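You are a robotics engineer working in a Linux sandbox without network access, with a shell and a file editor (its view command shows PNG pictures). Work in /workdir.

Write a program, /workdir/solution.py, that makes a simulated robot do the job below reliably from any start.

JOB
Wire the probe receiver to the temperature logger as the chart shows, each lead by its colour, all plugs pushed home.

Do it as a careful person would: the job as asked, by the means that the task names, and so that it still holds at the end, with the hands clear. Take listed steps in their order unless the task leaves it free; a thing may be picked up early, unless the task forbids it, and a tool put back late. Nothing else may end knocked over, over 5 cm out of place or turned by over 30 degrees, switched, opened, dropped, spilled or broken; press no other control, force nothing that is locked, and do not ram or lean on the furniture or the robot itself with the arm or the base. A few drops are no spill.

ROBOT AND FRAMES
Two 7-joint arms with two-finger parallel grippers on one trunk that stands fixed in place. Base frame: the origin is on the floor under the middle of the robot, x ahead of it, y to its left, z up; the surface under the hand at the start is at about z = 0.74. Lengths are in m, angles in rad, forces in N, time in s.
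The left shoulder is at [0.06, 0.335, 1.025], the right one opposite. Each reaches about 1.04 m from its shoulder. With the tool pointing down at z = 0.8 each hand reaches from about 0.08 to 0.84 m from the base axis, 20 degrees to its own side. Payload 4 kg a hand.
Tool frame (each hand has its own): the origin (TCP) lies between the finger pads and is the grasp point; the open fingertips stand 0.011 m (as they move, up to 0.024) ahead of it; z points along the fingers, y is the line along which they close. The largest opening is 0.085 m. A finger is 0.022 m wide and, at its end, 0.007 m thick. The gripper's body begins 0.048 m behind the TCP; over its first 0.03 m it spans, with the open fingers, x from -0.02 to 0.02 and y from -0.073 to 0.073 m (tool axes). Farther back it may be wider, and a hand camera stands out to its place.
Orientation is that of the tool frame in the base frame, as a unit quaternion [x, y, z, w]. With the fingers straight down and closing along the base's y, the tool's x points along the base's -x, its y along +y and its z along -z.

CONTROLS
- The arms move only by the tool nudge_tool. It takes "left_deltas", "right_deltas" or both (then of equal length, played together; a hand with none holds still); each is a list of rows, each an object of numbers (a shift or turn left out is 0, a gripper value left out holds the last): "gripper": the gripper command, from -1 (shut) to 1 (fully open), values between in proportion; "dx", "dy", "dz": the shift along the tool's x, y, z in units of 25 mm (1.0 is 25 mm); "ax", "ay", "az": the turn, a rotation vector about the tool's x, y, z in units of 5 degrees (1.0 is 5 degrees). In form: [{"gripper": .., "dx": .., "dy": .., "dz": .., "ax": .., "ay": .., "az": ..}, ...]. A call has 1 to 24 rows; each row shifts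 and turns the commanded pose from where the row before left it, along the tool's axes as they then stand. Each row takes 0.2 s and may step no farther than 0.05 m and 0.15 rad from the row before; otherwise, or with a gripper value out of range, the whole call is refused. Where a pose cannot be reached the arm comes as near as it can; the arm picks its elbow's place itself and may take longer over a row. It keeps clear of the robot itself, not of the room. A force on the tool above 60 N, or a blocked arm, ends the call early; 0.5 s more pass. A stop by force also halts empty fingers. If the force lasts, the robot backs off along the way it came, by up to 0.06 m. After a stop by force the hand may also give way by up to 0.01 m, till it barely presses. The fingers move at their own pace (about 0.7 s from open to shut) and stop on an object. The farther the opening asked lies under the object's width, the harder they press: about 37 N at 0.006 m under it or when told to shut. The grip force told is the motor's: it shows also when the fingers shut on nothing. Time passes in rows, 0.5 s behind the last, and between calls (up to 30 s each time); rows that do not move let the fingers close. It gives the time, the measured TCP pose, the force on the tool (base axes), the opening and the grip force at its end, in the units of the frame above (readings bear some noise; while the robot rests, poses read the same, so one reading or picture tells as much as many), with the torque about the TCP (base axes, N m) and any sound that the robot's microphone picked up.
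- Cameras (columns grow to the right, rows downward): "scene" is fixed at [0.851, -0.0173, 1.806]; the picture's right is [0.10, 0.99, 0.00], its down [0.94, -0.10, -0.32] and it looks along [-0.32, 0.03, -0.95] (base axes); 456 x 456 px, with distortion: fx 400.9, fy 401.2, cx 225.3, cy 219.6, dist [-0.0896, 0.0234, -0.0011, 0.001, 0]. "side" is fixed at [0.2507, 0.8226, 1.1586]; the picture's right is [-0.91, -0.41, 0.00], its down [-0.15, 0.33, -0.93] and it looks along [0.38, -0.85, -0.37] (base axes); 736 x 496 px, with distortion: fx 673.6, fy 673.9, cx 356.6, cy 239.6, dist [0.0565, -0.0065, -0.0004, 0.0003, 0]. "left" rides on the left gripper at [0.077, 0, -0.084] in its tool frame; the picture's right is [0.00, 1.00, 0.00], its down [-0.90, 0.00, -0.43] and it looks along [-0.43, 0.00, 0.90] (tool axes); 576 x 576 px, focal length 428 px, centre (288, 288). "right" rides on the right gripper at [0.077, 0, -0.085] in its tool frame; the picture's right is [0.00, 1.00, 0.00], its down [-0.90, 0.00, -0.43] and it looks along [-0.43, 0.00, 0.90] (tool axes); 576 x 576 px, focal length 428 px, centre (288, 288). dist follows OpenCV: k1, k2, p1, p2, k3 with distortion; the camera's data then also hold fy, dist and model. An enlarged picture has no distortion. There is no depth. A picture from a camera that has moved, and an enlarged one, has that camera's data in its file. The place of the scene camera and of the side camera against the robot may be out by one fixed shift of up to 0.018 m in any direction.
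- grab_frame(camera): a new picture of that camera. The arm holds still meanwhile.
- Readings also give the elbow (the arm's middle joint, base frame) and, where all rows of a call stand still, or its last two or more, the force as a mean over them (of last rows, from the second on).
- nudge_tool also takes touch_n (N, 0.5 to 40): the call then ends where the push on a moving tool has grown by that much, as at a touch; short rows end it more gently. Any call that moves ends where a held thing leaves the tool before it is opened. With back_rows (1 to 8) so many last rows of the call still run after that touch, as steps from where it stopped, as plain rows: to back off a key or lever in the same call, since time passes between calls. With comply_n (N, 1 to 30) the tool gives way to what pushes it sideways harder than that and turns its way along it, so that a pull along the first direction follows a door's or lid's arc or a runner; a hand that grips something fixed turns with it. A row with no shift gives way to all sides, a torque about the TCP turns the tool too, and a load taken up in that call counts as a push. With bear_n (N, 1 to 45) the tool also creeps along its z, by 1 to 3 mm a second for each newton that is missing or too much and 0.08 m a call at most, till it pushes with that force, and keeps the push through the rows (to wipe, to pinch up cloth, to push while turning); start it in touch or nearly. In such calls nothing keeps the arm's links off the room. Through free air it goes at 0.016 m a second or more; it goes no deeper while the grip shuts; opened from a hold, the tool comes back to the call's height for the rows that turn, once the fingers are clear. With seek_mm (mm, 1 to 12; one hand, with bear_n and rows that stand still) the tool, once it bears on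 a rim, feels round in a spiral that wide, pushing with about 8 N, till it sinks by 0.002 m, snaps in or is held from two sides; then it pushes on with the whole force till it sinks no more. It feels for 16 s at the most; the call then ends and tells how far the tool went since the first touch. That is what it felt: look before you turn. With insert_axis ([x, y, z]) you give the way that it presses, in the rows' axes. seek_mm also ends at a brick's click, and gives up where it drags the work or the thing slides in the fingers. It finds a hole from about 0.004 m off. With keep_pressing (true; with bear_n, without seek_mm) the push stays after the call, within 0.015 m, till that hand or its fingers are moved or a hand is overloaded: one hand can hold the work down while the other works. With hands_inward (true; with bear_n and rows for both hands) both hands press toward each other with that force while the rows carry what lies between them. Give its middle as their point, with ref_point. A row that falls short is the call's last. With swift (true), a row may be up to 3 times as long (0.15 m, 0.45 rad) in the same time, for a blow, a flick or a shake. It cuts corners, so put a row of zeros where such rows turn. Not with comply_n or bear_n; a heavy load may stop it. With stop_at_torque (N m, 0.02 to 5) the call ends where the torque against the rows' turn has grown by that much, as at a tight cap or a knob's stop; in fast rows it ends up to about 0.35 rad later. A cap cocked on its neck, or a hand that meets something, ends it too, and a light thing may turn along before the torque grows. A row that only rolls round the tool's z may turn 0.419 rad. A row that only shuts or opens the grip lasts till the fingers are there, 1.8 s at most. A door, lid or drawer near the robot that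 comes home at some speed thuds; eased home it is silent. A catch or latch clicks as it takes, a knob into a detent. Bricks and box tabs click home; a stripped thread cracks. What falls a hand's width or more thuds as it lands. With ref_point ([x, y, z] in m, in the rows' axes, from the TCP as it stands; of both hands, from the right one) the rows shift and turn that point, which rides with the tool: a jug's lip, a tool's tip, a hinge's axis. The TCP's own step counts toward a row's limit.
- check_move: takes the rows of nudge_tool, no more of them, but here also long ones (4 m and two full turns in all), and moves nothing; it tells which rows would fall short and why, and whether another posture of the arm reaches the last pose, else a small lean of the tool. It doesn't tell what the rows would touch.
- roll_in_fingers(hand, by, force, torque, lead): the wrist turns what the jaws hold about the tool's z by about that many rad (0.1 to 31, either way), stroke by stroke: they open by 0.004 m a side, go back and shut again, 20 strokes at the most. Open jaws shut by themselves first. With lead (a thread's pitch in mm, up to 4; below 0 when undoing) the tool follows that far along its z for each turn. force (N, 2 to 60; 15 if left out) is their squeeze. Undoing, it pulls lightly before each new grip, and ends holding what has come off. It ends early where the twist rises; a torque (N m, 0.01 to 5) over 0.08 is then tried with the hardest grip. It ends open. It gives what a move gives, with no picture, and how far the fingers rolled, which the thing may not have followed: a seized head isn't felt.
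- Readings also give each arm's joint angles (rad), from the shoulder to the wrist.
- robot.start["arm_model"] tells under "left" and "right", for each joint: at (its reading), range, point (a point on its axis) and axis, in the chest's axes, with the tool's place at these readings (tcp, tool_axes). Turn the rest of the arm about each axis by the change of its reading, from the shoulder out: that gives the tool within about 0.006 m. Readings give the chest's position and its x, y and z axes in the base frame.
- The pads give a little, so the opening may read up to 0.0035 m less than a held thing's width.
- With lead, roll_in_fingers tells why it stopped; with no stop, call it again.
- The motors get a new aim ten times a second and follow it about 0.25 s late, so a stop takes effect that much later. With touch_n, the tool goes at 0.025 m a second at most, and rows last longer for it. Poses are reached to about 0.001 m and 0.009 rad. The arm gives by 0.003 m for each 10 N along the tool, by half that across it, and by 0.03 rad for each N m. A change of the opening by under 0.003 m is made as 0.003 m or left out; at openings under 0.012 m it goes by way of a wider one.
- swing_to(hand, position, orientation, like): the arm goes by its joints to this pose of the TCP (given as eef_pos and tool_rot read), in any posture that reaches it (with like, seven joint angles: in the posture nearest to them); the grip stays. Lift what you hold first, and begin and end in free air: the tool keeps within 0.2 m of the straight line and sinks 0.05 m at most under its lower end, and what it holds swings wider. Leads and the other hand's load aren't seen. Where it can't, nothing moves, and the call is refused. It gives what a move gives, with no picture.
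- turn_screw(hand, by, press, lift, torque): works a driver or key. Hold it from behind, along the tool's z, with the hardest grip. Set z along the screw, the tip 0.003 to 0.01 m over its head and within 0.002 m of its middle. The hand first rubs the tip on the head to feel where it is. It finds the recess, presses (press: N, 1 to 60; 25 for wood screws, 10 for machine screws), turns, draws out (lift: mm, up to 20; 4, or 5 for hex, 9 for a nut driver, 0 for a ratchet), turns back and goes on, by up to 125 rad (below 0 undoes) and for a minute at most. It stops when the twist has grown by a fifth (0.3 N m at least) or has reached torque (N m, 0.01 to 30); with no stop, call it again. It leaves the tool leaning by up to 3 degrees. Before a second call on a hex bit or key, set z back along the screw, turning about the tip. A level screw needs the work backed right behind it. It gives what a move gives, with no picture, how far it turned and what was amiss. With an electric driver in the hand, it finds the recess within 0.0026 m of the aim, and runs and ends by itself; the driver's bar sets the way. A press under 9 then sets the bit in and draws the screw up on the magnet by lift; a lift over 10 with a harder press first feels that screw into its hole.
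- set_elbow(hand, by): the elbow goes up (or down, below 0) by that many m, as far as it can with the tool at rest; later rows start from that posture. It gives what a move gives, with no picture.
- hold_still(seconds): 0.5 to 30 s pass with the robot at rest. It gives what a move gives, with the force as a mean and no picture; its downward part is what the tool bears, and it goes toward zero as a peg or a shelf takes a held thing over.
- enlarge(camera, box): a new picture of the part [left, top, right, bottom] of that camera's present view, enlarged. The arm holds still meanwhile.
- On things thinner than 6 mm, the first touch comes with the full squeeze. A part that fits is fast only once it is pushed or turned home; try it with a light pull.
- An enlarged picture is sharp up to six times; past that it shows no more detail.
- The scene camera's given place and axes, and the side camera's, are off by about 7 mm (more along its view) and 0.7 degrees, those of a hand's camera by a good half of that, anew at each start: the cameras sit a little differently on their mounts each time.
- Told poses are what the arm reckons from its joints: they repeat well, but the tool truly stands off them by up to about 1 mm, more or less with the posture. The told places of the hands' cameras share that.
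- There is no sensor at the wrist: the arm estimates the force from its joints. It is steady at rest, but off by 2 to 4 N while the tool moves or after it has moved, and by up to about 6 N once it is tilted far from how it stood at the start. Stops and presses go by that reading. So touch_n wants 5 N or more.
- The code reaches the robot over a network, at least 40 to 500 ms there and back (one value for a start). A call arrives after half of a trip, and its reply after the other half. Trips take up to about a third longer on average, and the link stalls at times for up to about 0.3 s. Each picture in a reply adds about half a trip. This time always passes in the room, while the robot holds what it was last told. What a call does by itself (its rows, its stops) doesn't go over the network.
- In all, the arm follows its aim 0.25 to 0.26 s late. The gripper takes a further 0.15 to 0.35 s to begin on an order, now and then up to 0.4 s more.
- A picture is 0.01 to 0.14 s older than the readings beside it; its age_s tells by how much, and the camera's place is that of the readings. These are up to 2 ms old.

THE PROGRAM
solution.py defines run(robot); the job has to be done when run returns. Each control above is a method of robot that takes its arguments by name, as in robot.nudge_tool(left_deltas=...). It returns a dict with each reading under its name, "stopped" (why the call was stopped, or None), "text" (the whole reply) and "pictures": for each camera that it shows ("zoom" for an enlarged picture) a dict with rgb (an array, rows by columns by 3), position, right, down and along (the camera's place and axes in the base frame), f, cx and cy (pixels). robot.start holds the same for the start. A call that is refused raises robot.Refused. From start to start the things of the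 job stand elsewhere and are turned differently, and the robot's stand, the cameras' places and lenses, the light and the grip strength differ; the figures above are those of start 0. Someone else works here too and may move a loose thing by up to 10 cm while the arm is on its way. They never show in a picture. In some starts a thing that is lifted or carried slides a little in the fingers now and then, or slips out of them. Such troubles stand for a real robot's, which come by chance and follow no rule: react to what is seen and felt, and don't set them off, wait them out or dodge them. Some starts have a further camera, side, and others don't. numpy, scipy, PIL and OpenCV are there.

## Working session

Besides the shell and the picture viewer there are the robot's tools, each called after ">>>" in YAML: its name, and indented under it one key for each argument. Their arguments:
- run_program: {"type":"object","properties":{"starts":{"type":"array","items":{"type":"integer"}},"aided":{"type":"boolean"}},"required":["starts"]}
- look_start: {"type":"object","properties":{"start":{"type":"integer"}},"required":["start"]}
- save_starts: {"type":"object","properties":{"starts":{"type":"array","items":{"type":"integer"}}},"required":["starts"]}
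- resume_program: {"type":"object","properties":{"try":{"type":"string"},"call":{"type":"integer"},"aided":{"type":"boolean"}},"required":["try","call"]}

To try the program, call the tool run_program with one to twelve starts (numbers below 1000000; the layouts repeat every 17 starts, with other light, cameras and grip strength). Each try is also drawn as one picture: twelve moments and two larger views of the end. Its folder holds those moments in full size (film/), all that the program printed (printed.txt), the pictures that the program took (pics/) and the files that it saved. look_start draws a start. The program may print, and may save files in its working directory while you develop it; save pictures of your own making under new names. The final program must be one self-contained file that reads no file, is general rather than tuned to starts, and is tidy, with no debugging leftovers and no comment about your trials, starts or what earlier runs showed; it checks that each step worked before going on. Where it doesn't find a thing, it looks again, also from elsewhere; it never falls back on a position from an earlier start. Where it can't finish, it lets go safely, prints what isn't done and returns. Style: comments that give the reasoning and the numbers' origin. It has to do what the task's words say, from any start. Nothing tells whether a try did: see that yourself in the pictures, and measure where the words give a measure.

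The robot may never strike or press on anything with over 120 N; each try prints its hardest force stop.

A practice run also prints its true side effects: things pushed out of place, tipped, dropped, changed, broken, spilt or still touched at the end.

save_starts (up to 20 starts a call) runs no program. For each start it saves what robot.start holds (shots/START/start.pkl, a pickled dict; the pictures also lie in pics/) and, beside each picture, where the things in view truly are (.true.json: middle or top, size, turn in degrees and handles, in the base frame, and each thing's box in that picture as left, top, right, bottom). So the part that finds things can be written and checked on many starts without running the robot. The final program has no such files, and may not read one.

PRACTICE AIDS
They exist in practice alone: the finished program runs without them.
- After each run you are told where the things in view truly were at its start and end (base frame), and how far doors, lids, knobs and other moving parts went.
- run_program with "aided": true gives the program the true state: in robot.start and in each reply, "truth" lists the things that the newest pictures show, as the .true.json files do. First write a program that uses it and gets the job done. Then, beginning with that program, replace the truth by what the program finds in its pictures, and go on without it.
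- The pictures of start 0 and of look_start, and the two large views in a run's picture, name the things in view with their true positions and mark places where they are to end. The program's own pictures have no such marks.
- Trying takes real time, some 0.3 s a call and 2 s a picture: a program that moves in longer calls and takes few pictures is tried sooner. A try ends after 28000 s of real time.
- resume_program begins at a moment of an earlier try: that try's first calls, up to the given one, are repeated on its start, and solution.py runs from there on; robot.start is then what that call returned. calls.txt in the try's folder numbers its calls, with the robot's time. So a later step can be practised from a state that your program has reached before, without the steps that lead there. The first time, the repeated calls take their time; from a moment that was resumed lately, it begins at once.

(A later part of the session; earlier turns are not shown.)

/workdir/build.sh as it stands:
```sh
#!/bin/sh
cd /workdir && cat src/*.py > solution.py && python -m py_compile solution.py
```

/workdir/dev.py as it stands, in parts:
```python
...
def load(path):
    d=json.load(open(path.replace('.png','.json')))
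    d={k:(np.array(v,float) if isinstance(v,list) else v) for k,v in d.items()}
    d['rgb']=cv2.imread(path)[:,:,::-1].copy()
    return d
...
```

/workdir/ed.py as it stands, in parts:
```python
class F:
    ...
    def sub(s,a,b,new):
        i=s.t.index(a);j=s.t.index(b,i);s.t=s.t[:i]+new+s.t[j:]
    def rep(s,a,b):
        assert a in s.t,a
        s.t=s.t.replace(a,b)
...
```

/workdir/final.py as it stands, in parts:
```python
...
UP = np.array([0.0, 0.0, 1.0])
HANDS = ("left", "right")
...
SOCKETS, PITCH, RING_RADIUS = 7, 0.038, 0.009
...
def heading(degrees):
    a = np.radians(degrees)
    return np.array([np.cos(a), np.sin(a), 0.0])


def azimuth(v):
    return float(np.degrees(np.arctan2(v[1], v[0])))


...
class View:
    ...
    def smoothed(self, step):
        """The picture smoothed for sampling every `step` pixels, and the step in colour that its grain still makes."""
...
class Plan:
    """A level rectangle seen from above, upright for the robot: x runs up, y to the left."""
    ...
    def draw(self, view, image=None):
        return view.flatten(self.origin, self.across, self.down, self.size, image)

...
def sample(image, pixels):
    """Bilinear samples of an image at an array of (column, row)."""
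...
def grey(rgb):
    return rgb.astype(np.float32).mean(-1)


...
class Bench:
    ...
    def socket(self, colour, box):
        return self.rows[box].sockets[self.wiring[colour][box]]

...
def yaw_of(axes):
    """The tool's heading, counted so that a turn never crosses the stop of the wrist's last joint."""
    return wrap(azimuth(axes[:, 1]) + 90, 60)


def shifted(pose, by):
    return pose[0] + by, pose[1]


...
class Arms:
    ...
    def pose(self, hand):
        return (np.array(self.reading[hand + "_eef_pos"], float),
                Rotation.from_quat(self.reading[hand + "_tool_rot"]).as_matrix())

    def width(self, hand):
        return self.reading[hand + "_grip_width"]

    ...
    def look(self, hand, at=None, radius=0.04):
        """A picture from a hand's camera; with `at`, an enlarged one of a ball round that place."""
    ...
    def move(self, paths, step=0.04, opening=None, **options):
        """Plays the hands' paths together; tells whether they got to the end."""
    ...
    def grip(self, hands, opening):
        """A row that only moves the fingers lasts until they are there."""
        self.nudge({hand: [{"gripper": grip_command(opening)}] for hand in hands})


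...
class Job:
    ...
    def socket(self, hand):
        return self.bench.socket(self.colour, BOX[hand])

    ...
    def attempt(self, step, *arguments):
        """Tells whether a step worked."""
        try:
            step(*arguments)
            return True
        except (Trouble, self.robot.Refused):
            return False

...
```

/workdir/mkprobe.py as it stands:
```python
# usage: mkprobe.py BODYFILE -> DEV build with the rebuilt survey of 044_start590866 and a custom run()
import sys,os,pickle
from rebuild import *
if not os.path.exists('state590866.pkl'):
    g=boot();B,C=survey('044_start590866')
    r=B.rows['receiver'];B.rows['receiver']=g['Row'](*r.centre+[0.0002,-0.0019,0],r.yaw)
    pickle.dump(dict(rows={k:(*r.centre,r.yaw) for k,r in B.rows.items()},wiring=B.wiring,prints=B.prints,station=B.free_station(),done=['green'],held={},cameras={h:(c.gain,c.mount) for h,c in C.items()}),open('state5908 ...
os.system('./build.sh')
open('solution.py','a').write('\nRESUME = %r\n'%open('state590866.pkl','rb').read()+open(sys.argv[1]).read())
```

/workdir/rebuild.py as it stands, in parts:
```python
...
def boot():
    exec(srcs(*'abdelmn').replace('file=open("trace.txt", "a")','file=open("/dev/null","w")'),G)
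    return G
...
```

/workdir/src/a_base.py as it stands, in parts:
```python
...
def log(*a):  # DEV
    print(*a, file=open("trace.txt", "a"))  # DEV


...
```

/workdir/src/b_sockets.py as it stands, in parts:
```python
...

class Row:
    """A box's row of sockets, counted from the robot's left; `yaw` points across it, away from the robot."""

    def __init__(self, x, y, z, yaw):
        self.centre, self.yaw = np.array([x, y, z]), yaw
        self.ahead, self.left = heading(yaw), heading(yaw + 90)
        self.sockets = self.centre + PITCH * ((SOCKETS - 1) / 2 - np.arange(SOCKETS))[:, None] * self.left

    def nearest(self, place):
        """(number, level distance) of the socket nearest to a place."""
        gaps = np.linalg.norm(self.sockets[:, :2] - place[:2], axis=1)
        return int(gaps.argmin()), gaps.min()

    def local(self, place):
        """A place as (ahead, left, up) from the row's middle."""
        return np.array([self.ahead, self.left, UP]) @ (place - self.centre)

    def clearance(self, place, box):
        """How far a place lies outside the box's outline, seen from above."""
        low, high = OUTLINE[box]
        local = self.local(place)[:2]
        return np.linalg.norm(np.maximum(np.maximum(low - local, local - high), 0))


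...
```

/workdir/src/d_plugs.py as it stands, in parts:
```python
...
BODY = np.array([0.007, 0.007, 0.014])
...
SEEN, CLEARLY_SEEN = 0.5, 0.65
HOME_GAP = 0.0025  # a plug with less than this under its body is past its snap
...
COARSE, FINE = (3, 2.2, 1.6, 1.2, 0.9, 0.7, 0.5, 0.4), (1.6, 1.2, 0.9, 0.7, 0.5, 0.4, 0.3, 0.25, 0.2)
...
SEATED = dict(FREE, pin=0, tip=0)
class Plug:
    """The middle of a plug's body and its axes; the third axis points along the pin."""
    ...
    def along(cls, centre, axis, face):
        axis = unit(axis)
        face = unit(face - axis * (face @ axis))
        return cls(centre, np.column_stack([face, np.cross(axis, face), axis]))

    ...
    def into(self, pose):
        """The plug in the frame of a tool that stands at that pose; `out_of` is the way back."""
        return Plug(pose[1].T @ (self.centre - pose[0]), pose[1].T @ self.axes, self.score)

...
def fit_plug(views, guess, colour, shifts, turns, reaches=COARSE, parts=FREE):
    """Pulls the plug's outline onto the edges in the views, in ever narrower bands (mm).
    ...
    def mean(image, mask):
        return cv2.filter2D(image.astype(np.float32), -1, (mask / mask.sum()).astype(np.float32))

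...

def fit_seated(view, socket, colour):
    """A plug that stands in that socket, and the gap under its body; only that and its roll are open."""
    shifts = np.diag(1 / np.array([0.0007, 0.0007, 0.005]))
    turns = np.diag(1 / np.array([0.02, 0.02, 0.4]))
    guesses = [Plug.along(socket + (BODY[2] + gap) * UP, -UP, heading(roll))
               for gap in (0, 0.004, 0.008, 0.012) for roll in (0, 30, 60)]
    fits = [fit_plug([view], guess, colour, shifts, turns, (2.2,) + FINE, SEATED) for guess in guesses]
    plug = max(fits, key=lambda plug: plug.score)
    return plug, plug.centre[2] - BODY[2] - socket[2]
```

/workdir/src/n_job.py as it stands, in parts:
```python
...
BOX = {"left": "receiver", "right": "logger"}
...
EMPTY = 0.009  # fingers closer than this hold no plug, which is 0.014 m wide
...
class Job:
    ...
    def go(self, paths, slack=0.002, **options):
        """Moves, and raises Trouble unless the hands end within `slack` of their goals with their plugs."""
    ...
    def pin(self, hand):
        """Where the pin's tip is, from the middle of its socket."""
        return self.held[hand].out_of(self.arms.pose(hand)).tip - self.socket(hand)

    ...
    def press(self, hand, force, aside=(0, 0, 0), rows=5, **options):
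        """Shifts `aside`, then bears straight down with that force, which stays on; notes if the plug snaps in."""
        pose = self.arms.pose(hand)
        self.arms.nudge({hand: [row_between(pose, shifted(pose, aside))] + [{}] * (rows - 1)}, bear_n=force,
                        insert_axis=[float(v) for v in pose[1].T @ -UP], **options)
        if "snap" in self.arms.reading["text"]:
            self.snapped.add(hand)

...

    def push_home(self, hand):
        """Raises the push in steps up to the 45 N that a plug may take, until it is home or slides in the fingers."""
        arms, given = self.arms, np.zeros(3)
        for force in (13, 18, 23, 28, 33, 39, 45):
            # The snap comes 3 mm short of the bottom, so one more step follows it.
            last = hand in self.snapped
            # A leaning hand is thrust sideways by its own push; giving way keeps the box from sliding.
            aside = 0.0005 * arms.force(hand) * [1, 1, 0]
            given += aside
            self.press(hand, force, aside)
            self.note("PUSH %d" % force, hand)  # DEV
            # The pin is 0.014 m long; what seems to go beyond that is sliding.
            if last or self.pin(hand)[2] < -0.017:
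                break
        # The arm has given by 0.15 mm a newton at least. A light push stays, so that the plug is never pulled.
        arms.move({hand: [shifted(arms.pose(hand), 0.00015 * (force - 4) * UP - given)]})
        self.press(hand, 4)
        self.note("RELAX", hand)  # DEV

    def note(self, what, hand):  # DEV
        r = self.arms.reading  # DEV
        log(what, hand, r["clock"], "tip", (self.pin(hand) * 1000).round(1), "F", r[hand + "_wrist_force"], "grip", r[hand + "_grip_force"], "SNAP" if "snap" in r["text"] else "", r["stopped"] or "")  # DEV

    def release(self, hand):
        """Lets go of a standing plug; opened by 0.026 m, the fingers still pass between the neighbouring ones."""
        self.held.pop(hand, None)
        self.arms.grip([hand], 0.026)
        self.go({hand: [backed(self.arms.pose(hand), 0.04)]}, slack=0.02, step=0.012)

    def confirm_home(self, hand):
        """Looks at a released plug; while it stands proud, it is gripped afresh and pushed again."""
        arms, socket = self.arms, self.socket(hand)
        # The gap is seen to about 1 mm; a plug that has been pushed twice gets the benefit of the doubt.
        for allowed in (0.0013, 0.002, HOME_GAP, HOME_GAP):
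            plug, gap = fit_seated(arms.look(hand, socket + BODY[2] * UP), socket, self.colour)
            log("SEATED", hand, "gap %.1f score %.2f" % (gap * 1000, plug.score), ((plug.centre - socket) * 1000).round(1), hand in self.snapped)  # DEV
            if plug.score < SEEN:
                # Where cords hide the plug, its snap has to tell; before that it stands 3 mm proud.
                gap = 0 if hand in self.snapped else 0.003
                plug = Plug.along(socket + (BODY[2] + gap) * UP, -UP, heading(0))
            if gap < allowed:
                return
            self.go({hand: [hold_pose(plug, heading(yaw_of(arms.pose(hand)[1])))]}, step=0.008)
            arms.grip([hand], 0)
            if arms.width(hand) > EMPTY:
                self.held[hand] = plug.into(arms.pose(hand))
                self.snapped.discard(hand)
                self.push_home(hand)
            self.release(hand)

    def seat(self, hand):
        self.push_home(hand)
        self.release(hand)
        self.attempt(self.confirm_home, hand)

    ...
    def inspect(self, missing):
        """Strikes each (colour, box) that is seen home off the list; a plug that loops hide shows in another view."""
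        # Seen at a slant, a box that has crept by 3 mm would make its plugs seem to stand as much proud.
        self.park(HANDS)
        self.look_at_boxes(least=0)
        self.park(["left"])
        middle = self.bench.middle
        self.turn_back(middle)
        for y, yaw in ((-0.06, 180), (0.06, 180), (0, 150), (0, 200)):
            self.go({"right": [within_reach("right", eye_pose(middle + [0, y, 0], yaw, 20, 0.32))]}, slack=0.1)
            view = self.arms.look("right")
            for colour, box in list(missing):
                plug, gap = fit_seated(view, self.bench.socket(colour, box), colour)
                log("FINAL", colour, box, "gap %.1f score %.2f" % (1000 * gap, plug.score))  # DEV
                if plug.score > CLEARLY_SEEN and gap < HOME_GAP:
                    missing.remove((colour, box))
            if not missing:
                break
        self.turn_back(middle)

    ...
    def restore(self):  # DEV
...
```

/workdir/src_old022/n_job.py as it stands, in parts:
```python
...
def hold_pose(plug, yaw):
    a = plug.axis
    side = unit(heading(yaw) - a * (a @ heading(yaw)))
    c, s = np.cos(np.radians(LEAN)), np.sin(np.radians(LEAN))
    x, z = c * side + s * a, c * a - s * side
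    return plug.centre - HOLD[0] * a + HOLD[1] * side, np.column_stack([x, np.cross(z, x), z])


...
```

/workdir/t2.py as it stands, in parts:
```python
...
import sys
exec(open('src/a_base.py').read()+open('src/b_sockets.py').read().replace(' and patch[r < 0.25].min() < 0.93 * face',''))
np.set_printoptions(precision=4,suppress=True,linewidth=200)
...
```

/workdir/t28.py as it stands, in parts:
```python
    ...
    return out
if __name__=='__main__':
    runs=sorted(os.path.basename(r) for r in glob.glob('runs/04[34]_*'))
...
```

```bash
cd /workdir && cat > t29.py <<'E'
import pickle,numpy as np
np.set_printoptions(suppress=True,linewidth=200)
O=pickle.load(open('insp.pkl','rb'))
P=[0,1,5,50,95,99,100]
for box in('receiver','logger'):
    A=np.array([o[4:] for o in O if o[3]==box]);ok=A[:,1]>0.65
    print(box,len(A),ok.sum(),'old',np.percentile(A[ok,0],P).round(1),'match',np.percentile(A[ok,4],P).round(2))
    for lo,hi in((0,.4),(.4,.5),(.5,.6),(.6,.7),(.7,.8),(.8,1)):
        k=(A[:,4]>=lo)&(A[:,4]<hi)&(A[:,6]>0.65)
        if k.any(): print('   match',lo,hi,k.sum(),'gap',np.percentile(A[k,5],P).round(1),'shift',np.percentile(np.hypot(A[k,2],A[k,3]),[50,95,100]).round(1))
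runs=sorted({o[0] for o in O})
for r in runs:
    keys={o[2:4] for o in O if o[0]==r}
    a=max(min([o[4] for o in O if o[0]==r and o[2:4]==k and o[5]>.65],default=99) for k in keys)
    b=max(min([o[9] for o in O if o[0]==r and o[2:4]==k and o[10]>.65],default=99) for k in keys)
    print(r,'views',max(o[1] for o in O if o[0]==r)+1,'worst old %.1f arc %.1f'%(a,b))
E
python t29.py
```

```text
receiver 308 292 old [-3.7 -2.5 -1.6  0.1  1.7  2.2  2.6] match [0.33 0.41 0.47 0.61 0.73 0.77 0.78]
   match 0 0.4 3 gap [-0.4 -0.4 -0.3  0.   2.2  2.3  2.4] shift [1.7 2.  2. ]
   match 0.4 0.5 23 gap [-7.2 -6.5 -3.8 -0.2  7.5  8.5  8.7] shift [ 1.9 12.2 12.5]
   match 0.5 0.6 91 gap [-3.1 -2.9 -1.9 -0.3  1.2  1.9  2. ] shift [0.9 3.3 5. ]
   match 0.6 0.7 130 gap [-2.3 -2.1 -1.7 -0.5  0.8  1.   1.8] shift [1.1 3.1 3.8]
   match 0.7 0.8 39 gap [-1.8 -1.5 -1.1 -0.1  0.7  0.8  0.8] shift [0.7 2.  3. ]
logger 308 291 old [-2.9 -2.  -1.2  0.6  2.5  3.2  3.8] match [0.62 0.66 0.7  0.8  0.89 0.9  0.92]
   match 0.6 0.7 13 gap [-1.4 -1.3 -0.9  1.2  1.5  1.6  1.6] shift [1.7 2.3 2.3]
   match 0.7 0.8 122 gap [-1.9 -1.2 -0.9  1.   1.6  2.   2.3] shift [0.9 2.4 3.2]
   match 0.8 1 156 gap [-1.7 -1.6 -1.   0.6  1.4  1.6  2. ] shift [1.  2.4 3.4]
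043_start123456 views 1 worst old 0.6 arc 1.3
043_start207 views 1 worst old 0.3 arc 99.0
043_start215 views 1 worst old 0.9 arc 2.3
043_start216 views 2 worst old 2.1 arc 0.7
043_start217 views 2 worst old 0.8 arc 0.9
043_start218 views 2 worst old 1.0 arc 0.9
043_start220 views 2 worst old 0.8 arc 1.1
043_start340015 views 2 worst old -0.6 arc 0.9
043_start51234 views 2 worst old 1.0 arc 0.8
043_start654321 views 2 worst old 1.2 arc 1.2
043_start77777 views 1 worst old 1.2 arc 1.6
043_start90210 views 2 worst old 0.7 arc 1.6
044_start284921 views 2 worst old 1.9 arc 0.6
044_start32656 views 4 worst old 2.1 arc 1.3
044_start399777 views 1 worst old 0.7 arc 1.0
044_start590866 views 2 worst old 1.3 arc 1.3
044_start694314 views 2 worst old -0.9 arc 1.5
044_start726779 views 2 worst old 1.7 arc 1.1
044_start769580 views 2 worst old 1.4 arc 1.6
044_start824663 views 2 worst old 2.3 arc 1.4
044_start826765 views 1 worst old 1.0 arc 1.1
044_start886267 views 2 worst old 2.3 arc 1.1
044_start936584 views 2 worst old 1.7 arc 2.4
044_start937882 views 2 worst old 0.8 arc 0.9
```

```bash
cd /workdir && cat > t30.py <<'E'
import pickle,numpy as np
np.set_printoptions(suppress=True,linewidth=200)
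R=pickle.load(open('seated.pkl','rb'));O=pickle.load(open('seated_out.pkl','rb'))
for r,o in zip(R,O):
    a=o['by_arc']
    if a[2]<0.85 or a[3]>1.2 or r['gap']>1.2: print(r['file'][5:].replace('/pics',''),r['hand'][0],r['colour'],r['gap'],r['score'],r['snapped'],'| P',np.round(o['by_print'],1),'| A',np.round(a,2))
E
python t30.py
```

```text
022_start103/363_zoom.png r yellow 1.7 0.98 True | P [-0.5 -0.   0.2  1.9  1. ] | A [-0.6  -0.3   0.93  1.84  0.98]
022_start105/446_zoom.png l purple -0.1 0.65 True | P [-0.   0.2  0.2 -0.   0.6] | A [-12.    10.8    0.41   5.07   0.17]
022_start105/450_zoom.png r purple 0.1 0.94 True | P [-4.4 15.2  0.1 -1.7  0.2] | A [ 0.   -0.9   0.55 -0.08  0.09]
022_start7/286_zoom.png l yellow 1.6 0.97 True | P [-1.   3.8  0.4 -7.4  0.6] | A [ 4.5  11.4   0.33 -5.98  0.59]
022_start7/290_zoom.png r yellow 5.5 0.13 False | P [ 3.5  5.3  0.  -4.   0.1] | A [-8.7  12.    0.26 -3.24  0.18]
022_start7/369_zoom.png l white -0.5 0.96 True | P [-1.3  2.4  0.4 -4.1  0.4] | A [11.7  -7.8   0.52 10.07  0.39]
022_start7/372_zoom.png r white 1.0 0.35 False | P [  8.3 -11.6   0.1  11.8   0.4] | A [ -6.3  -11.7    0.07  13.38   0.29]
022_start7/465_zoom.png l blue -0.4 0.98 True | P [ -0.9   2.3   0.4 -10.2   0.5] | A [ 5.1  12.    0.4  -7.64  0.64]
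022_start7/468_zoom.png r blue 3.7 0.22 False | P [10.3 -9.4  0.1  3.7  0.1] | A [ -8.4  -10.2    0.17   7.46   0.11]
024_start103/180_zoom.png r yellow 1.3 0.97 True | P [-0.3  0.2  0.2  1.3  1. ] | A [-0.6   0.    0.91  1.49  0.97]
024_start103/324_zoom.png r blue 1.4 0.97 True | P [ 0.2 -0.2  0.3  1.3  1. ] | A [0.   0.   0.94 1.53 0.97]
024_start103/395_zoom.png r purple 2.4 0.98 True | P [-0.2 -0.   0.3  2.5  1. ] | A [-0.6   0.    0.8   2.63  0.98]
024_start105/415_zoom.png r purple -0.8 0.9 True | P [-1.5 -1.7  0.1 -0.5  0.9] | A [-11.1  -11.7    0.48   2.56   0.13]
024_start105/546_zoom.png l red 1.3 0.97 True | P [0.  0.  0.6 1.3 1. ] | A [0.   0.3  0.8  1.41 0.97]
024_start106/354_zoom.png l purple 1.9 0.94 True | P [-0.   0.2  0.6  2.1  0.9] | A [0.   0.   0.88 2.07 0.94]
024_start15/163_zoom.png r yellow 7.9 0.97 False | P [0.3 0.2 0.6 7.9 1. ] | A [-0.3   0.    0.92  7.97  0.97]
026_start1/999_zoom.png l blue 2.6 0.97 False | P [ 1.5 -1.   0.7  2.   1. ] | A [ 1.5  -0.9   0.7   2.06  0.98]
026_start1/1013_zoom.png l blue 3.1 0.12 True | P [ 5.9 -6.1  0.7  2.1  1. ] | A [ 6.   -5.7   0.66  2.16  0.98]
026_start1/1111_zoom.png l purple -0.4 0.07 False | P [ 4.1 -4.2  0.5 10.6  0.7] | A [-6.6  -9.    0.4   9.35  0.17]
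026_start3/912_zoom.png r blue -0.2 0.97 True | P [11.8  2.5  0.1 -2.3  0.7] | A [ 0.    0.3   0.67 -0.24  0.97]
026_start5/242_zoom.png r yellow 2.4 0.89 True | P [ 0.7 -0.2  0.3  2.3  0.9] | A [5.4  4.8  0.75 1.44 0.86]
026_start5/256_zoom.png r yellow 2.5 0.89 False | P [1.  0.  0.2 2.2 0.9] | A [4.5  6.3  0.74 9.05 0.15]
026_start5/270_zoom.png r yellow 2.3 0.89 False | P [ 1.  -0.2  0.2  2.1  0.9] | A [4.2  6.6  0.76 8.34 0.15]
026_start5/1019_zoom.png l blue 2.3 0.97 False | P [0.2 0.  0.6 2.3 1. ] | A [0.3  0.   0.53 2.27 0.97]
026_start5/1032_zoom.png l blue 2.1 0.97 True | P [0.3 0.2 0.6 2.1 1. ] | A [0.3  0.3  0.53 2.17 0.97]
026_start5/1045_zoom.png l blue 2.5 0.97 False | P [ 1.2 -0.3  0.6  2.4  1. ] | A [ 1.5  -0.6   0.54  2.42  0.97]
026_start5/1059_zoom.png l blue 2.1 0.96 False | P [ 1.2 -0.3  0.6  1.9  1. ] | A [ 1.2  -0.6   0.52  1.81  0.97]
027_start1/352_zoom.png l white 5.2 0.46 False | P [ 1.3 -2.   0.8  8.2  0.9] | A [ 0.9  -1.8   0.85  8.25  0.88]
027_start1/469_zoom.png l blue 7.0 0.97 False | P [ 1.5 -1.2  0.8  6.5  1. ] | A [ 1.5  -0.9   0.84  6.69  0.97]
027_start106/351_zoom.png l white 3.3 0.61 False | P [ 4.7 -0.3  0.4  3.   0.9] | A [ 4.5  -0.9   0.58  3.03  0.9 ]
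027_start106/365_zoom.png l white 3.4 0.58 True | P [ 4.7 -1.   0.4  2.7  0.9] | A [-7.8   3.3   0.46 -0.24  0.41]
027_start106/378_zoom.png l white 3.2 0.61 False | P [ 4.9 -1.3  0.4  2.9  0.9] | A [-7.8   3.    0.47 -0.34  0.37]
027_start106/392_zoom.png l white 3.8 0.57 False | P [ 4.7 -0.8  0.4  3.1  0.9] | A [-8.1   3.3   0.47  0.24  0.49]
027_start106/1058_zoom.png l blue 2.3 0.46 False | P [1.7 0.1 0.4 2.3 0.5] | A [ 1.5  -0.3   0.31  2.18  0.46]
027_start5/542_zoom.png r purple 3.7 0.96 False | P [-0.8 -0.2  0.3  3.8  1. ] | A [-1.2   0.    0.93  3.88  0.96]
027_start7/521_zoom.png r white 3.2 0.66 True | P [1.2 0.  0.3 2.8 0.7] | A [ -2.7  -11.1    0.5   13.34   0.2 ]
027_start7/536_zoom.png r white 2.9 0.66 False | P [1.  0.  0.2 2.6 0.7] | A [ 9.9  -0.6   0.47 -0.14  0.63]
027_start7/550_zoom.png r white 3.3 0.7 False | P [0.8 0.5 0.3 3.1 0.7] | A [-8.1  -6.9   0.49 14.71  0.25]
027_start7/565_zoom.png r white 2.8 0.67 False | P [0.8 0.2 0.2 2.5 0.7] | A [-7.8  -3.9   0.47  5.17  0.5 ]
027_start7/764_zoom.png r purple 0.0 0.83 True | P [-0.2 -0.   0.2  0.2  0.8] | A [-0.6   0.    0.72  0.36  0.83]
027_start7/1127_zoom.png l yellow 4.2 0.21 False | P [ 2.7 -0.5  0.3  7.1  0.3] | A [-5.7  -1.2   0.39 12.58  0.1 ]
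041_start26/184_zoom.png r yellow 6.3 0.94 True | P [-0.3 -0.   0.3  6.5  0.9] | A [-0.3   0.    0.95  6.46  0.94]
```

```bash
cd /workdir && ls -d runs/04[5-9]* ; cut -c1-330 runs/045*/trace.txt | head -90
```

```text
runs/045_start590866
pose (array([ 0.7079, -0.1257,  0.8361]), array([[-0.0721,  0.9949,  0.0702],
       [ 0.7159,  0.1007, -0.6909],
       [-0.6944,  0.0005, -0.7196]])) reach 0.673778389190711 [0.349, 1.166, -0.051, 0.843, -0.822, 0.925, -1.588]
   pic 1
SEATED left gap 1.7 score 0.95 [-0.2  0.4 15.7] True
   t 258.7 left [ 0.7141 -0.1678  0.814 ] [ 2.  -0.2  1.5] F [-0.8, -0.1, -0.2] w 0.026 q [ 0.44  1.27  0.03  0.61 -0.76  1.   -1.77]
   t 260.1 left [ 0.7126 -0.1677  0.8137]  F [-2.9, 1.0, 0.4] w 0.0139 q [ 0.44  1.27  0.03  0.61 -0.76  1.   -1.77]
PUSH 13 left 261.7 tip [ -0.3   0.9 -12.3] F [-5.3, 4.3, 12.3] grip 31.8  
      reach 0.701 q [ 0.44  1.27  0.02  0.63 -0.77  0.98 -1.76] T [0.0, 0.09, -0.06] []
PUSH 18 left 263.2 tip [ -0.3   0.7 -12.4] F [-4.6, 2.0, 17.5] grip 31.5  
      reach 0.699 q [ 0.44  1.26  0.01  0.66 -0.77  0.96 -1.73] T [-0.06, -0.04, 0.04] []
PUSH 23 left 264.8 tip [ -0.6   0.3 -12.5] F [-2.4, 0.8, 22.7] grip 31.8  
      reach 0.695 q [ 0.44  1.25  0.    0.68 -0.78  0.94 -1.71] T [-0.14, 0.03, 0.04] []
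PUSH 28 left 266.4 tip [ -0.6   0.1 -12.7] F [-3.9, 2.1, 27.7] grip 31.8  
      reach 0.694 q [ 0.43  1.25 -0.    0.69 -0.79  0.93 -1.7 ] T [-0.29, 0.07, 0.06] []
PUSH 33 left 268.5 tip [ -0.7  -0.3 -12.7] F [-2.9, 1.0, 1.7] grip 31.4  stopped in row 5 (left hand): the arm was blocked; the commanded pose is now the measured one
      reach 0.693 q [ 0.43  1.25 -0.02  0.7  -0.79  0.92 -1.68] T [-0.16, -0.08, 0.14] ['stopped in row 5 (left hand): the arm was blocked; the commanded pose is now the measured one']
PUSH 39 left 270.1 tip [ -0.1  -1.2 -13.1] F [-14.3, 10.0, 29.8] grip 31.7  
      reach 0.690 q [ 0.41  1.25 -0.04  0.72 -0.81  0.9  -1.65] T [-0.2, 0.32, 0.02] []
PUSH 45 left 272.2 tip [ -0.3  -1.4 -17.8] F [-2.4, 1.0, 1.7] grip 31.9  stopped in row 5 (left hand): the arm was blocked (hand on something outside); the commanded pose is now the measured one
      reach 0.684 q [ 0.4   1.25 -0.07  0.77 -0.83  0.86 -1.59] T [-0.03, -0.03, -0.02] ['stopped in row 5 (left hand): the arm was blocked (hand on something outside); the commanded pose is now the measured one']
   t 273.0 left [ 0.7271 -0.1718  0.8073] [-1.9  5.1 -6.1] F [-8.2, 7.5, -0.3] w 0.0139 q [ 0.41  1.31 -0.03  0.6  -0.79  0.95 -1.69]
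RELAX left 274.6 tip [ 16.5  -6.5 -18. ] F [-10.0, 9.4, 4.0] grip 31.5  
      reach 0.705 q [ 0.41  1.31 -0.03  0.59 -0.79  0.95 -1.69] T [0.07, 0.0, 0.12] []
   t 276.2 left [ 0.7278 -0.1718  0.8074]  F [-2.0, 0.0, -0.2] w 0.0257 q [ 0.41  1.31 -0.03  0.6  -0.79  0.95 -1.69]
   t 278.3 left [ 0.7254 -0.1493  0.8339] [ 1.  -5.3 -2.1] F [-0.7, -0.9, 0.0] w 0.026 q [ 0.37  1.23 -0.05  0.71 -0.8   0.93 -1.63]
   pic 2
SEATED left gap -1.2 score 0.09 [ 0.4 -0.  12.8] False
   t 280.1 left [ 0.7195 -0.1631  0.8191] [7.3 4.6 5.5] F [7.2, 1.6, 3.3] w 0.0272 q [ 0.43  1.26  0.01  0.64 -0.76  0.96 -1.74]
   t 281.5 left [ 0.72   -0.1631  0.8193]  F [7.9, 1.8, 3.5] w 0.0139 q [ 0.43  1.26  0.    0.65 -0.76  0.96 -1.74]
PUSH 13 left 283.1 tip [  0.6  -0.4 -11.3] F [-0.4, 6.0, 13.1] grip 31.9  
      reach 0.701 q [ 0.42  1.27  0.    0.63 -0.76  0.97 -1.74] T [0.0, -0.15, 0.06] []
PUSH 18 left 284.7 tip [  0.9  -0.5 -11.5] F [0.3, 4.0, 16.5] grip 32.0  
      reach 0.699 q [ 0.42  1.26 -0.01  0.65 -0.77  0.96 -1.72] T [-0.19, -0.22, 0.04] []
PUSH 23 left 286.3 tip [  1.7  -0.8 -11.9] F [-1.7, 4.9, 22.8] grip 31.7  
      reach 0.699 q [ 0.41  1.26 -0.02  0.65 -0.78  0.95 -1.7 ] T [-0.28, -0.15, 0.01] []
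PUSH 28 left 287.9 tip [  2.1  -1.  -12.1] F [-1.3, 1.8, 27.3] grip 32.0  
      reach 0.697 q [ 0.41  1.26 -0.03  0.67 -0.79  0.94 -1.68] T [-0.41, -0.14, 0.04] []
PUSH 33 left 290.0 tip [  2.   -1.3 -12.4] F [-1.6, 1.4, 2.3] grip 32.0  stopped in row 5 (left hand): the arm was blocked; the commanded pose is now the measured one
      reach 0.696 q [ 0.4   1.26 -0.04  0.68 -0.79  0.93 -1.67] T [-0.06, -0.15, -0.01] ['stopped in row 5 (left hand): the arm was blocked; the commanded pose is now the measured one']
PUSH 39 left 291.6 tip [  2.5  -2.7 -13.1] F [-14.8, 11.3, 30.3] grip 31.7  
      reach 0.692 q [ 0.38  1.26 -0.07  0.7  -0.81  0.91 -1.62] T [-0.3, 0.0, -0.09] []
PUSH 45 left 293.7 tip [  1.8  -2.5 -21.9] F [-1.9, 0.3, 2.6] grip 32.3  stopped in row 5 (left hand): the arm was blocked (hand on something outside); the commanded pose is now the measured one
      reach 0.687 q [ 0.37  1.26 -0.1   0.74 -0.83  0.86 -1.58] T [0.1, -0.08, 0.07] ['stopped in row 5 (left hand): the arm was blocked (hand on something outside); the commanded pose is now the measured one']
   t 294.5 left [ 0.7263 -0.1703  0.8074] [-0.1  6.7 -6. ] F [-3.9, 8.8, -0.9] w 0.0139 q [ 0.4   1.29 -0.06  0.66 -0.8   0.9  -1.65]
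RELAX left 296.1 tip [  7.4 -10.7 -22.1] F [-7.4, 12.0, 3.9] grip 32.1  
      reach 0.698 q [ 0.39  1.3  -0.07  0.66 -0.8   0.9  -1.64] T [-0.04, 0.07, -0.07] []
   t 297.6 left [ 0.727  -0.1706  0.8076]  F [-0.6, -0.3, -0.6] w 0.026 q [ 0.39  1.3  -0.07  0.65 -0.8   0.9  -1.64]
   t 299.1 left [ 0.7228 -0.1488  0.8356] [-0.4 -6.6  0.1] F [0.0, -1.2, -0.6] w 0.026 q [ 0.35  1.22 -0.09  0.77 -0.82  0.9  -1.59]
   pic 3
SEATED left gap 10.6 score 0.08 [ 0.  -0.  24.6] False
   t 300.8 left [ 0.7173 -0.1628  0.8207] [5.2 4.9 7.1] F [0.0, 7.2, 8.1] w 0.0264 q [ 0.43  1.24 -0.01  0.68 -0.76  0.94 -1.73]
   t 302.7 left [ 0.7185 -0.1619  0.8219]  F [1.2, 0.3, 0.8] w 0.0 q [ 0.42  1.24 -0.01  0.68 -0.76  0.94 -1.74]
   NOTE 302.7 ['stopped in row 1 (left hand): the held thing left the tool; the commanded pose is now the measured one']
   t 304.1 left [ 0.7184 -0.1625  0.8219]  F [0.1, -0.3, 0.8] w 0.026 q [ 0.43  1.24 -0.01  0.68 -0.76  0.94 -1.74]
   t 305.5 left [ 0.7154 -0.1361  0.8525] [0.6 0.2 0.6] F [0.6, -0.4, -0.3] w 0.026 q [ 0.39  1.16 -0.02  0.77 -0.76  0.95 -1.71]
   pic 4
SEATED left gap 4.3 score 0.07 [ 0.1  0.  18.3] False
   t 307.8 left [ 0.7148 -0.1626  0.8152] [2.8 5.1 1.6] F [0.5, 5.5, 3.6] w 0.0264 q [ 0.43  1.24 -0.    0.68 -0.75  0.94 -1.75]
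   t 309.2 left [ 0.7108 -0.1679  0.813 ]  F [-0.9, -0.5, -0.1] w 0.0 q [ 0.44  1.25 -0.01  0.68 -0.75  0.94 -1.75]
   t 310.6 left [ 0.7081 -0.1695  0.8115]  F [-3.6, -0.7, -1.0] w 0.0269 q [ 0.44  1.25 -0.01  0.68 -0.75  0.94 -1.75]
   t 312.0 left [ 0.7079 -0.1418  0.8424] [2.6 1.6 0.7] F [-0.5, -1.1, -0.5] w 0.026 q [ 0.4   1.17 -0.02  0.78 -0.75  0.95 -1.72]
```

```bash
cd /workdir && cat runs/04[012]_*/trace.txt runs/03*/trace.txt 2>/dev/null | grep -E '^(PUSH|ENTER)' | grep SNAP | awk '{print $1, ($1=="PUSH"?$2:"")}' | sort | uniq -c; echo; cat runs/04[012]_*/trace.txt runs/03*/trace.txt | grep -E '^PUSH' | awk '{print $2}' | sort | uniq -c; echo;  grep -E '^PUSH' runs/04[012]_*/trace.txt runs/03*/trace.txt | grep stopped | cut -c1-220 | head -20; ls -d runs/04[012]_* | wc -l
```

```text
      6 ENTER 
     28 PUSH 13
     80 PUSH 18
     75 PUSH 23
     26 PUSH 28
      2 PUSH 33
      2 PUSH 39

    239 13
    216 18
    188 23
    108 28
     33 33
      5 39
      3 45

14
```

```bash
cd /workdir && cat ed.py && cat > e46.py <<'E'
from ed import F
with F('b_sockets.py') as f:
    f.rep('''class Row:
    """A box's row''','''def ring_front(view, socket, box):
    """A taken socket's place within 0.012 m, by the half of its ring that shows before the plug; or None."""
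    plan = Plan(socket[:2] - 0.024, socket[:2] + 0.024, socket[2], 0.0003)
    pixels = plan.step * view.K[0, 0] / np.linalg.norm(socket - view.position)
    flat, _ = plan.draw(view, view.smoothed(max(0.7, 0.5 * pixels))[0])
    image = cv2.GaussianBlur(np.log(grey(flat) + 10), (0, 0), 1) * (1 if box == "logger" else -1)
    centres = np.stack(np.meshgrid(*(np.arange(40, side - 40) for side in plan.size)), -1)
    # Each spoke votes by its step across the rim; past a ratio of 1.5 in grey, more counts little.
    votes = []
    for angle in azimuth(view.position - socket) + np.linspace(-90, 90, 25):
        spoke = -heading(angle)[1::-1] / plan.step
        inner, outer = (sample(image, centres + (RING_RADIUS + off) * spoke) for off in (-0.0007, 0.0007))
        votes.append(np.tanh((inner - outer) / 0.4))
    _, match, _, pixel = cv2.minMaxLoc(np.mean(votes, 0))
    # Cords and print get up to about half of the votes.
    return plan.place(np.array(pixel) + 40) if match > 0.6 else None


class Row:
    """A box's row''')
with F('d_plugs.py') as f:
    f.sub('def fit_seated(view, socket, colour):','    return plug, plug.centre[2] - BODY[2] - socket[2]','''def fit_seated(view, socket, box, colour):
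    """A plug that stands in that socket, and the gap under its body; only that and its roll are open."""
    shifts = np.diag(1 / np.array([0.0007, 0.0007, 0.005]))
    turns = np.diag(1 / np.array([0.02, 0.02, 0.4]))
    # Seen at a slant, an error in the socket's place passes for a gap. So its ring in this very picture goes first.
    ring = ring_front(view, socket, box)
    for place in [socket] if ring is None else [ring, socket]:
        guesses = [Plug.along(place + (BODY[2] + gap) * UP, -UP, heading(roll))
                   for gap in (0, 0.004, 0.008, 0.012) for roll in (0, 30, 60)]
        fits = [fit_plug([view], guess, colour, shifts, turns, (2.2,) + FINE, SEATED) for guess in guesses]
        plug = max(fits, key=lambda plug: plug.score)
        if plug.score > CLEARLY_SEEN:
            break
@@END@@''')
E
grep -n "def sub" -A12 ed.py
```

```text
class F:
    def __init__(s,name): s.p='src/'+name; s.t=open(s.p).read()
    def sub(s,a,b,new):
        i=s.t.index(a);j=s.t.index(b,i);s.t=s.t[:i]+new+s.t[j:]
    def rep(s,a,b):
        assert a in s.t,a
        s.t=s.t.replace(a,b)
    def __enter__(s): return s
    def __exit__(s,e,*a):
        if e is None: open(s.p,'w').write(s.t)
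3:    def sub(s,a,b,new):
4-        i=s.t.index(a);j=s.t.index(b,i);s.t=s.t[:i]+new+s.t[j:]
5-    def rep(s,a,b):
6-        assert a in s.t,a
7-        s.t=s.t.replace(a,b)
8-    def __enter__(s): return s
9-    def __exit__(s,e,*a):
10-        if e is None: open(s.p,'w').write(s.t)
```

```bash
cd /workdir && sed -i 's/^@@END@@//' e46.py && cat >> e46.py <<'E'
with F('n_job.py') as f:
    f.sub('    def push_home(self, hand):','    def note(self, what, hand):','''    def push_home(self, hand):
        """Raises the push in steps up to the 45 N that a plug may take, until it is home or slides in the fingers."""
        arms, given = self.arms, np.zeros(3)
        for force in (13, 18, 23, 28, 33, 39, 45):
            # The snap comes 3 mm short of the bottom, so one more step follows it, and a firm one.
            last = hand in self.snapped and force > 20
            # A leaning hand is thrust sideways by its own push; giving way keeps the box from sliding.
            aside = 0.0005 * arms.force(hand) * [1, 1, 0]
            self.press(hand, force, aside)
            self.note("PUSH %d" % force, hand)  # DEV
            # A stop sets the aim back to where the hand is, so nothing is left to take back.
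            given = np.zeros(3) if arms.reading["stopped"] else given + aside
            # The pin is 0.014 m long; what seems to go beyond that is sliding.
            if last or self.pin(hand)[2] < -0.017:
                break
        # The arm has given by 0.15 mm a newton at least. A light push stays, so that the plug is never pulled.
        arms.move({hand: [shifted(arms.pose(hand), 0.00015 * max(arms.force(hand)[2] - 4, 0) * UP - given)]})
        self.press(hand, 4)
        self.note("RELAX", hand)  # DEV

''')
    f.sub('    def confirm_home(self, hand):','    def seat(self, hand):','''    def confirm_home(self, hand):
        """Looks at a released plug; while it stands proud, it is gripped afresh and pushed again."""
        arms, socket = self.arms, self.socket(hand)
        # The gap is seen to about 1 mm; a plug that has been pushed again gets the benefit of the doubt.
        for again, allowed in enumerate((0.0013, 0.002, HOME_GAP)):
            plug, gap = fit_seated(arms.look(hand, socket + BODY[2] * UP), socket, BOX[hand], self.colour)
            log("SEATED", hand, "gap %.1f score %.2f" % (gap * 1000, plug.score), ((plug.centre - socket) * 1000).round(1), hand in self.snapped)  # DEV
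            if plug.score < SEEN:
                # Where cords hide the plug, its snap has to tell; before that it stands 3 mm proud.
                # A grip by feel may push the box about, so it is tried only once.
                gap = 0 if again or hand in self.snapped else 0.003
                plug = Plug.along(socket + (BODY[2] + gap) * UP, -UP, heading(0))
            if gap < allowed:
                return
            if gap > HOME_GAP:
                # Any snap that was heard was the other plug's.
                self.snapped.discard(hand)
            self.go({hand: [hold_pose(plug, heading(yaw_of(arms.pose(hand)[1])))]}, step=0.008)
            arms.grip([hand], 0)
            if arms.width(hand) > EMPTY:
                self.held[hand] = plug.into(arms.pose(hand))
                self.push_home(hand)
            self.release(hand)

''')
    f.rep('fit_seated(view, self.bench.socket(colour, box), colour)','fit_seated(view, self.bench.socket(colour, box), box, colour)')
E
python e46.py && sed -n '/^def fit_seated/,$p' src/d_plugs.py && cat > t31.py <<'E'
from rebuild import *
from multiprocessing import Pool
g=boot()
def one(r):
    cam=g['Camera'](dict(rgb=np.ones((576,576,3))));cam.gain,cam.mount=r['cam']
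    v=g['View'](load(r['file']),cam);row=g['Row'](*r['row']);s=row.sockets[r['k']]
    plug,gap=g['fit_seated'](v,s,r['box'],r['colour'])
    return (*((plug.centre-s)*1000)[:2],gap*1000,plug.score)
if __name__=='__main__':
    R=pickle.load(open('seated.pkl','rb'))
    with Pool(2) as P: O=P.map(one,R,10)
    A=np.array([o for r,o in zip(R,O) if r['run'][:3]=='041' and r['gap']<2]);print(len(A),np.percentile(A[:,2],[0,5,50,95,100]).round(1),A[:,3].min())
    for r,o in zip(R,O):
        if r['gap']>1.2 or r['score']<0.5 or o[2]>1.2 or o[3]<0.65: print(r['file'][5:].replace('/pics',''),r['hand'][0],r['colour'],r['gap'],r['score'],r['snapped'],'|',np.round(o,2))
E
time python t31.py
```

```text
def fit_seated(view, socket, box, colour):
    """A plug that stands in that socket, and the gap under its body; only that and its roll are open."""
    shifts = np.diag(1 / np.array([0.0007, 0.0007, 0.005]))
    turns = np.diag(1 / np.array([0.02, 0.02, 0.4]))
    # Seen at a slant, an error in the socket's place passes for a gap. So its ring in this very picture goes first.
    ring = ring_front(view, socket, box)
    for place in [socket] if ring is None else [ring, socket]:
        guesses = [Plug.along(place + (BODY[2] + gap) * UP, -UP, heading(roll))
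                   for gap in (0, 0.004, 0.008, 0.012) for roll in (0, 30, 60)]
        fits = [fit_plug([view], guess, colour, shifts, turns, (2.2,) + FINE, SEATED) for guess in guesses]
        plug = max(fits, key=lambda plug: plug.score)
        if plug.score > CLEARLY_SEEN:
            break
    return plug, plug.centre[2] - BODY[2] - socket[2]
168 [-0.8 -0.6  0.1  0.6  0.9] 0.8749902868200813
022_start103/363_zoom.png r yellow 1.7 0.98 True | [-0.43 -0.07  1.84  0.98]
022_start105/446_zoom.png l purple -0.1 0.65 True | [ 0.    0.01 -0.06  0.65]
022_start105/450_zoom.png r purple 0.1 0.94 True | [-0.16 -0.97 -0.45  0.11]
022_start7/286_zoom.png l yellow 1.6 0.97 True | [-1.4   2.11 -8.11  0.49]
022_start7/290_zoom.png r yellow 5.5 0.13 False | [-0.   -1.24  5.48  0.13]
022_start7/369_zoom.png l white -0.5 0.96 True | [-0.84  0.23  2.45  0.33]
022_start7/372_zoom.png r white 1.0 0.35 False | [-0.04  0.71  0.96  0.35]
022_start7/465_zoom.png l blue -0.4 0.98 True | [-1.77  1.28 -1.03  0.43]
022_start7/468_zoom.png r blue 3.7 0.22 False | [0.23 0.53 3.61 0.22]
024_start103/180_zoom.png r yellow 1.3 0.97 True | [-0.76  0.08  1.49  0.97]
024_start103/324_zoom.png r blue 1.4 0.97 True | [ 0.29 -0.12  1.53  0.97]
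024_start103/395_zoom.png r purple 2.4 0.98 True | [-0.96 -0.59  2.63  0.98]
024_start105/546_zoom.png l red 1.3 0.97 True | [0.54 0.16 1.41 0.97]
024_start106/354_zoom.png l purple 1.9 0.94 True | [-0.23 -0.04  2.07  0.94]
024_start15/163_zoom.png r yellow 7.9 0.97 False | [-1.07 -0.92  7.97  0.97]
026_start1/999_zoom.png l blue 2.6 0.97 False | [ 1.92 -1.68  2.06  0.98]
026_start1/1013_zoom.png l blue 3.1 0.12 True | [ 6.13 -6.41  2.16  0.98]
026_start1/1111_zoom.png l purple -0.4 0.07 False | [ 4.63 -0.28 11.01  0.63]
026_start5/242_zoom.png r yellow 2.4 0.89 True | [5.65 0.54 1.44 0.86]
026_start5/256_zoom.png r yellow 2.5 0.89 False | [0.65 0.47 2.54 0.89]
026_start5/270_zoom.png r yellow 2.3 0.89 False | [0.92 0.08 2.33 0.89]
026_start5/1019_zoom.png l blue 2.3 0.97 False | [ 0.46 -1.16  2.27  0.97]
026_start5/1032_zoom.png l blue 2.1 0.97 True | [-0.19 -1.3   2.07  0.97]
026_start5/1045_zoom.png l blue 2.5 0.97 False | [ 0.36 -1.15  2.52  0.97]
026_start5/1059_zoom.png l blue 2.1 0.96 False | [ 0.35 -1.07  2.09  0.96]
027_start1/352_zoom.png l white 5.2 0.46 False | [ 0.83 -0.69  8.25  0.88]
027_start1/469_zoom.png l blue 7.0 0.97 False | [ 2.36 -0.58  6.69  0.97]
027_start106/351_zoom.png l white 3.3 0.61 False | [2.81 0.1  3.24 0.61]
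027_start106/365_zoom.png l white 3.4 0.58 True | [ 2.79 -0.22  2.99  0.62]
027_start106/378_zoom.png l white 3.2 0.61 False | [ 3.07 -0.25  3.22  0.61]
027_start106/392_zoom.png l white 3.8 0.57 False | [2.81 0.2  3.79 0.6 ]
027_start106/1058_zoom.png l blue 2.3 0.46 False | [2.06 0.1  2.22 0.44]
027_start5/542_zoom.png r purple 3.7 0.96 False | [-0.54 -0.1   3.88  0.96]
027_start7/521_zoom.png r white 3.2 0.66 True | [-0.   -0.66  3.16  0.66]
027_start7/536_zoom.png r white 2.9 0.66 False | [-0.15 -0.78  2.83  0.66]
027_start7/550_zoom.png r white 3.3 0.7 False | [ 0.13 -0.34  3.33  0.7 ]
027_start7/565_zoom.png r white 2.8 0.67 False | [-0.07 -0.93  2.79  0.67]
027_start7/1127_zoom.png l yellow 4.2 0.21 False | [ 1.41 -0.22  7.13  0.27]
041_start26/184_zoom.png r yellow 6.3 0.94 True | [-0.58  0.28  6.46  0.94]
real	0m39.112s
user	1m13.073s
sys	0m2.919s
```

```bash
cd /workdir && cat > p2.txt <<'E'
def run(robot):
    global fit_seated
    robot.start["pictures"] = {h: {"rgb": np.ones((576, 576, 3))} for h in HANDS}
    j = Job(robot); j.restore(); j.colour = "yellow"; j.snapped = {"left"}
    log("--- natural")
    j.attempt(j.confirm_home, "left")
    real = fit_seated
    for fake in (0.0018, 0.003, 0.003):
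        log("--- forced", fake)
        count = []
        def fit_seated(*a):
            plug, gap = real(*a); count.append(1); log("   real gap %.1f" % (1000 * gap))
            return plug, (fake if len(count) == 1 else gap)
        j.attempt(j.confirm_home, "left")
    robot.grab_frame(camera="scene")
E
python mkprobe.py p2.txt
```

```text
(no output)
```

>>> resume_program:
  try: "044_start590866"
  call: 134

```text
start 590866: the program ran to its end; ended at 314 s after 43 calls; force stops 0; side effects: yellow lead b is still touched; picture: runs/046_start590866/film.png
truly, at the start (base frame, m): red lead middle [0.785, -0.387, 0.742]; red plug middle [0.932, -0.424, 0.747], turned -104.0 degrees; red plug middle [0.638, -0.35, 0.747], turned -104.0 degrees; orange lead middle [0.594, 0.16, 0.742]; orange plug middle [0.744, 0.139, 0.747], turned -98.0 degrees; orange plug middle [0.444, 0.181, 0.747], turned -98.0 degrees; purple lead middle [0.599, 0.309, 0.742]; purple plug middle [0.743, 0.262, 0.747], turned -108.0 degrees; purple plug middle [0.455, 0.355, 0.747], turned -108.0 degrees; blue lead middle [0.632, -0.294, 0.742]; blue plug middle [0.781, -0.317, 0.747], turned -99.0 degrees; blue plug middle [0.482, -0.271, 0.747], turned -99.0 degrees; white lead middle [0.802, 0.318, 0.742]; white plug middle [0.951, 0.295, 0.747], turned -99.0 degrees; white plug middle [0.652, 0.342, 0.747], turned -99.0 degrees; yellow lead middle [0.575, 0.226, 0.742]
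truly, at the end (base frame, m): red lead middle [0.785, -0.387, 0.742]; red plug middle [0.932, -0.424, 0.747], turned -104.0 degrees; red plug middle [0.638, -0.35, 0.747], turned -104.0 degrees; orange lead middle [0.594, 0.16, 0.742]; orange plug middle [0.744, 0.139, 0.747], turned -98.0 degrees; orange plug middle [0.444, 0.181, 0.747], turned -98.0 degrees; purple lead middle [0.599, 0.309, 0.742]; purple plug middle [0.743, 0.262, 0.747], turned -108.0 degrees; purple plug middle [0.455, 0.355, 0.747], turned -108.0 degrees; blue lead middle [0.632, -0.294, 0.742]; blue plug middle [0.781, -0.317, 0.747], turned -99.0 degrees; blue plug middle [0.482, -0.271, 0.747], turned -99.0 degrees; white lead middle [0.802, 0.318, 0.742]; white plug middle [0.951, 0.295, 0.747], turned -99.0 degrees; white plug middle [0.652, 0.342, 0.747], turned -99.0 degrees; yellow lead middle [0.643, -0.216, 0.873]
```

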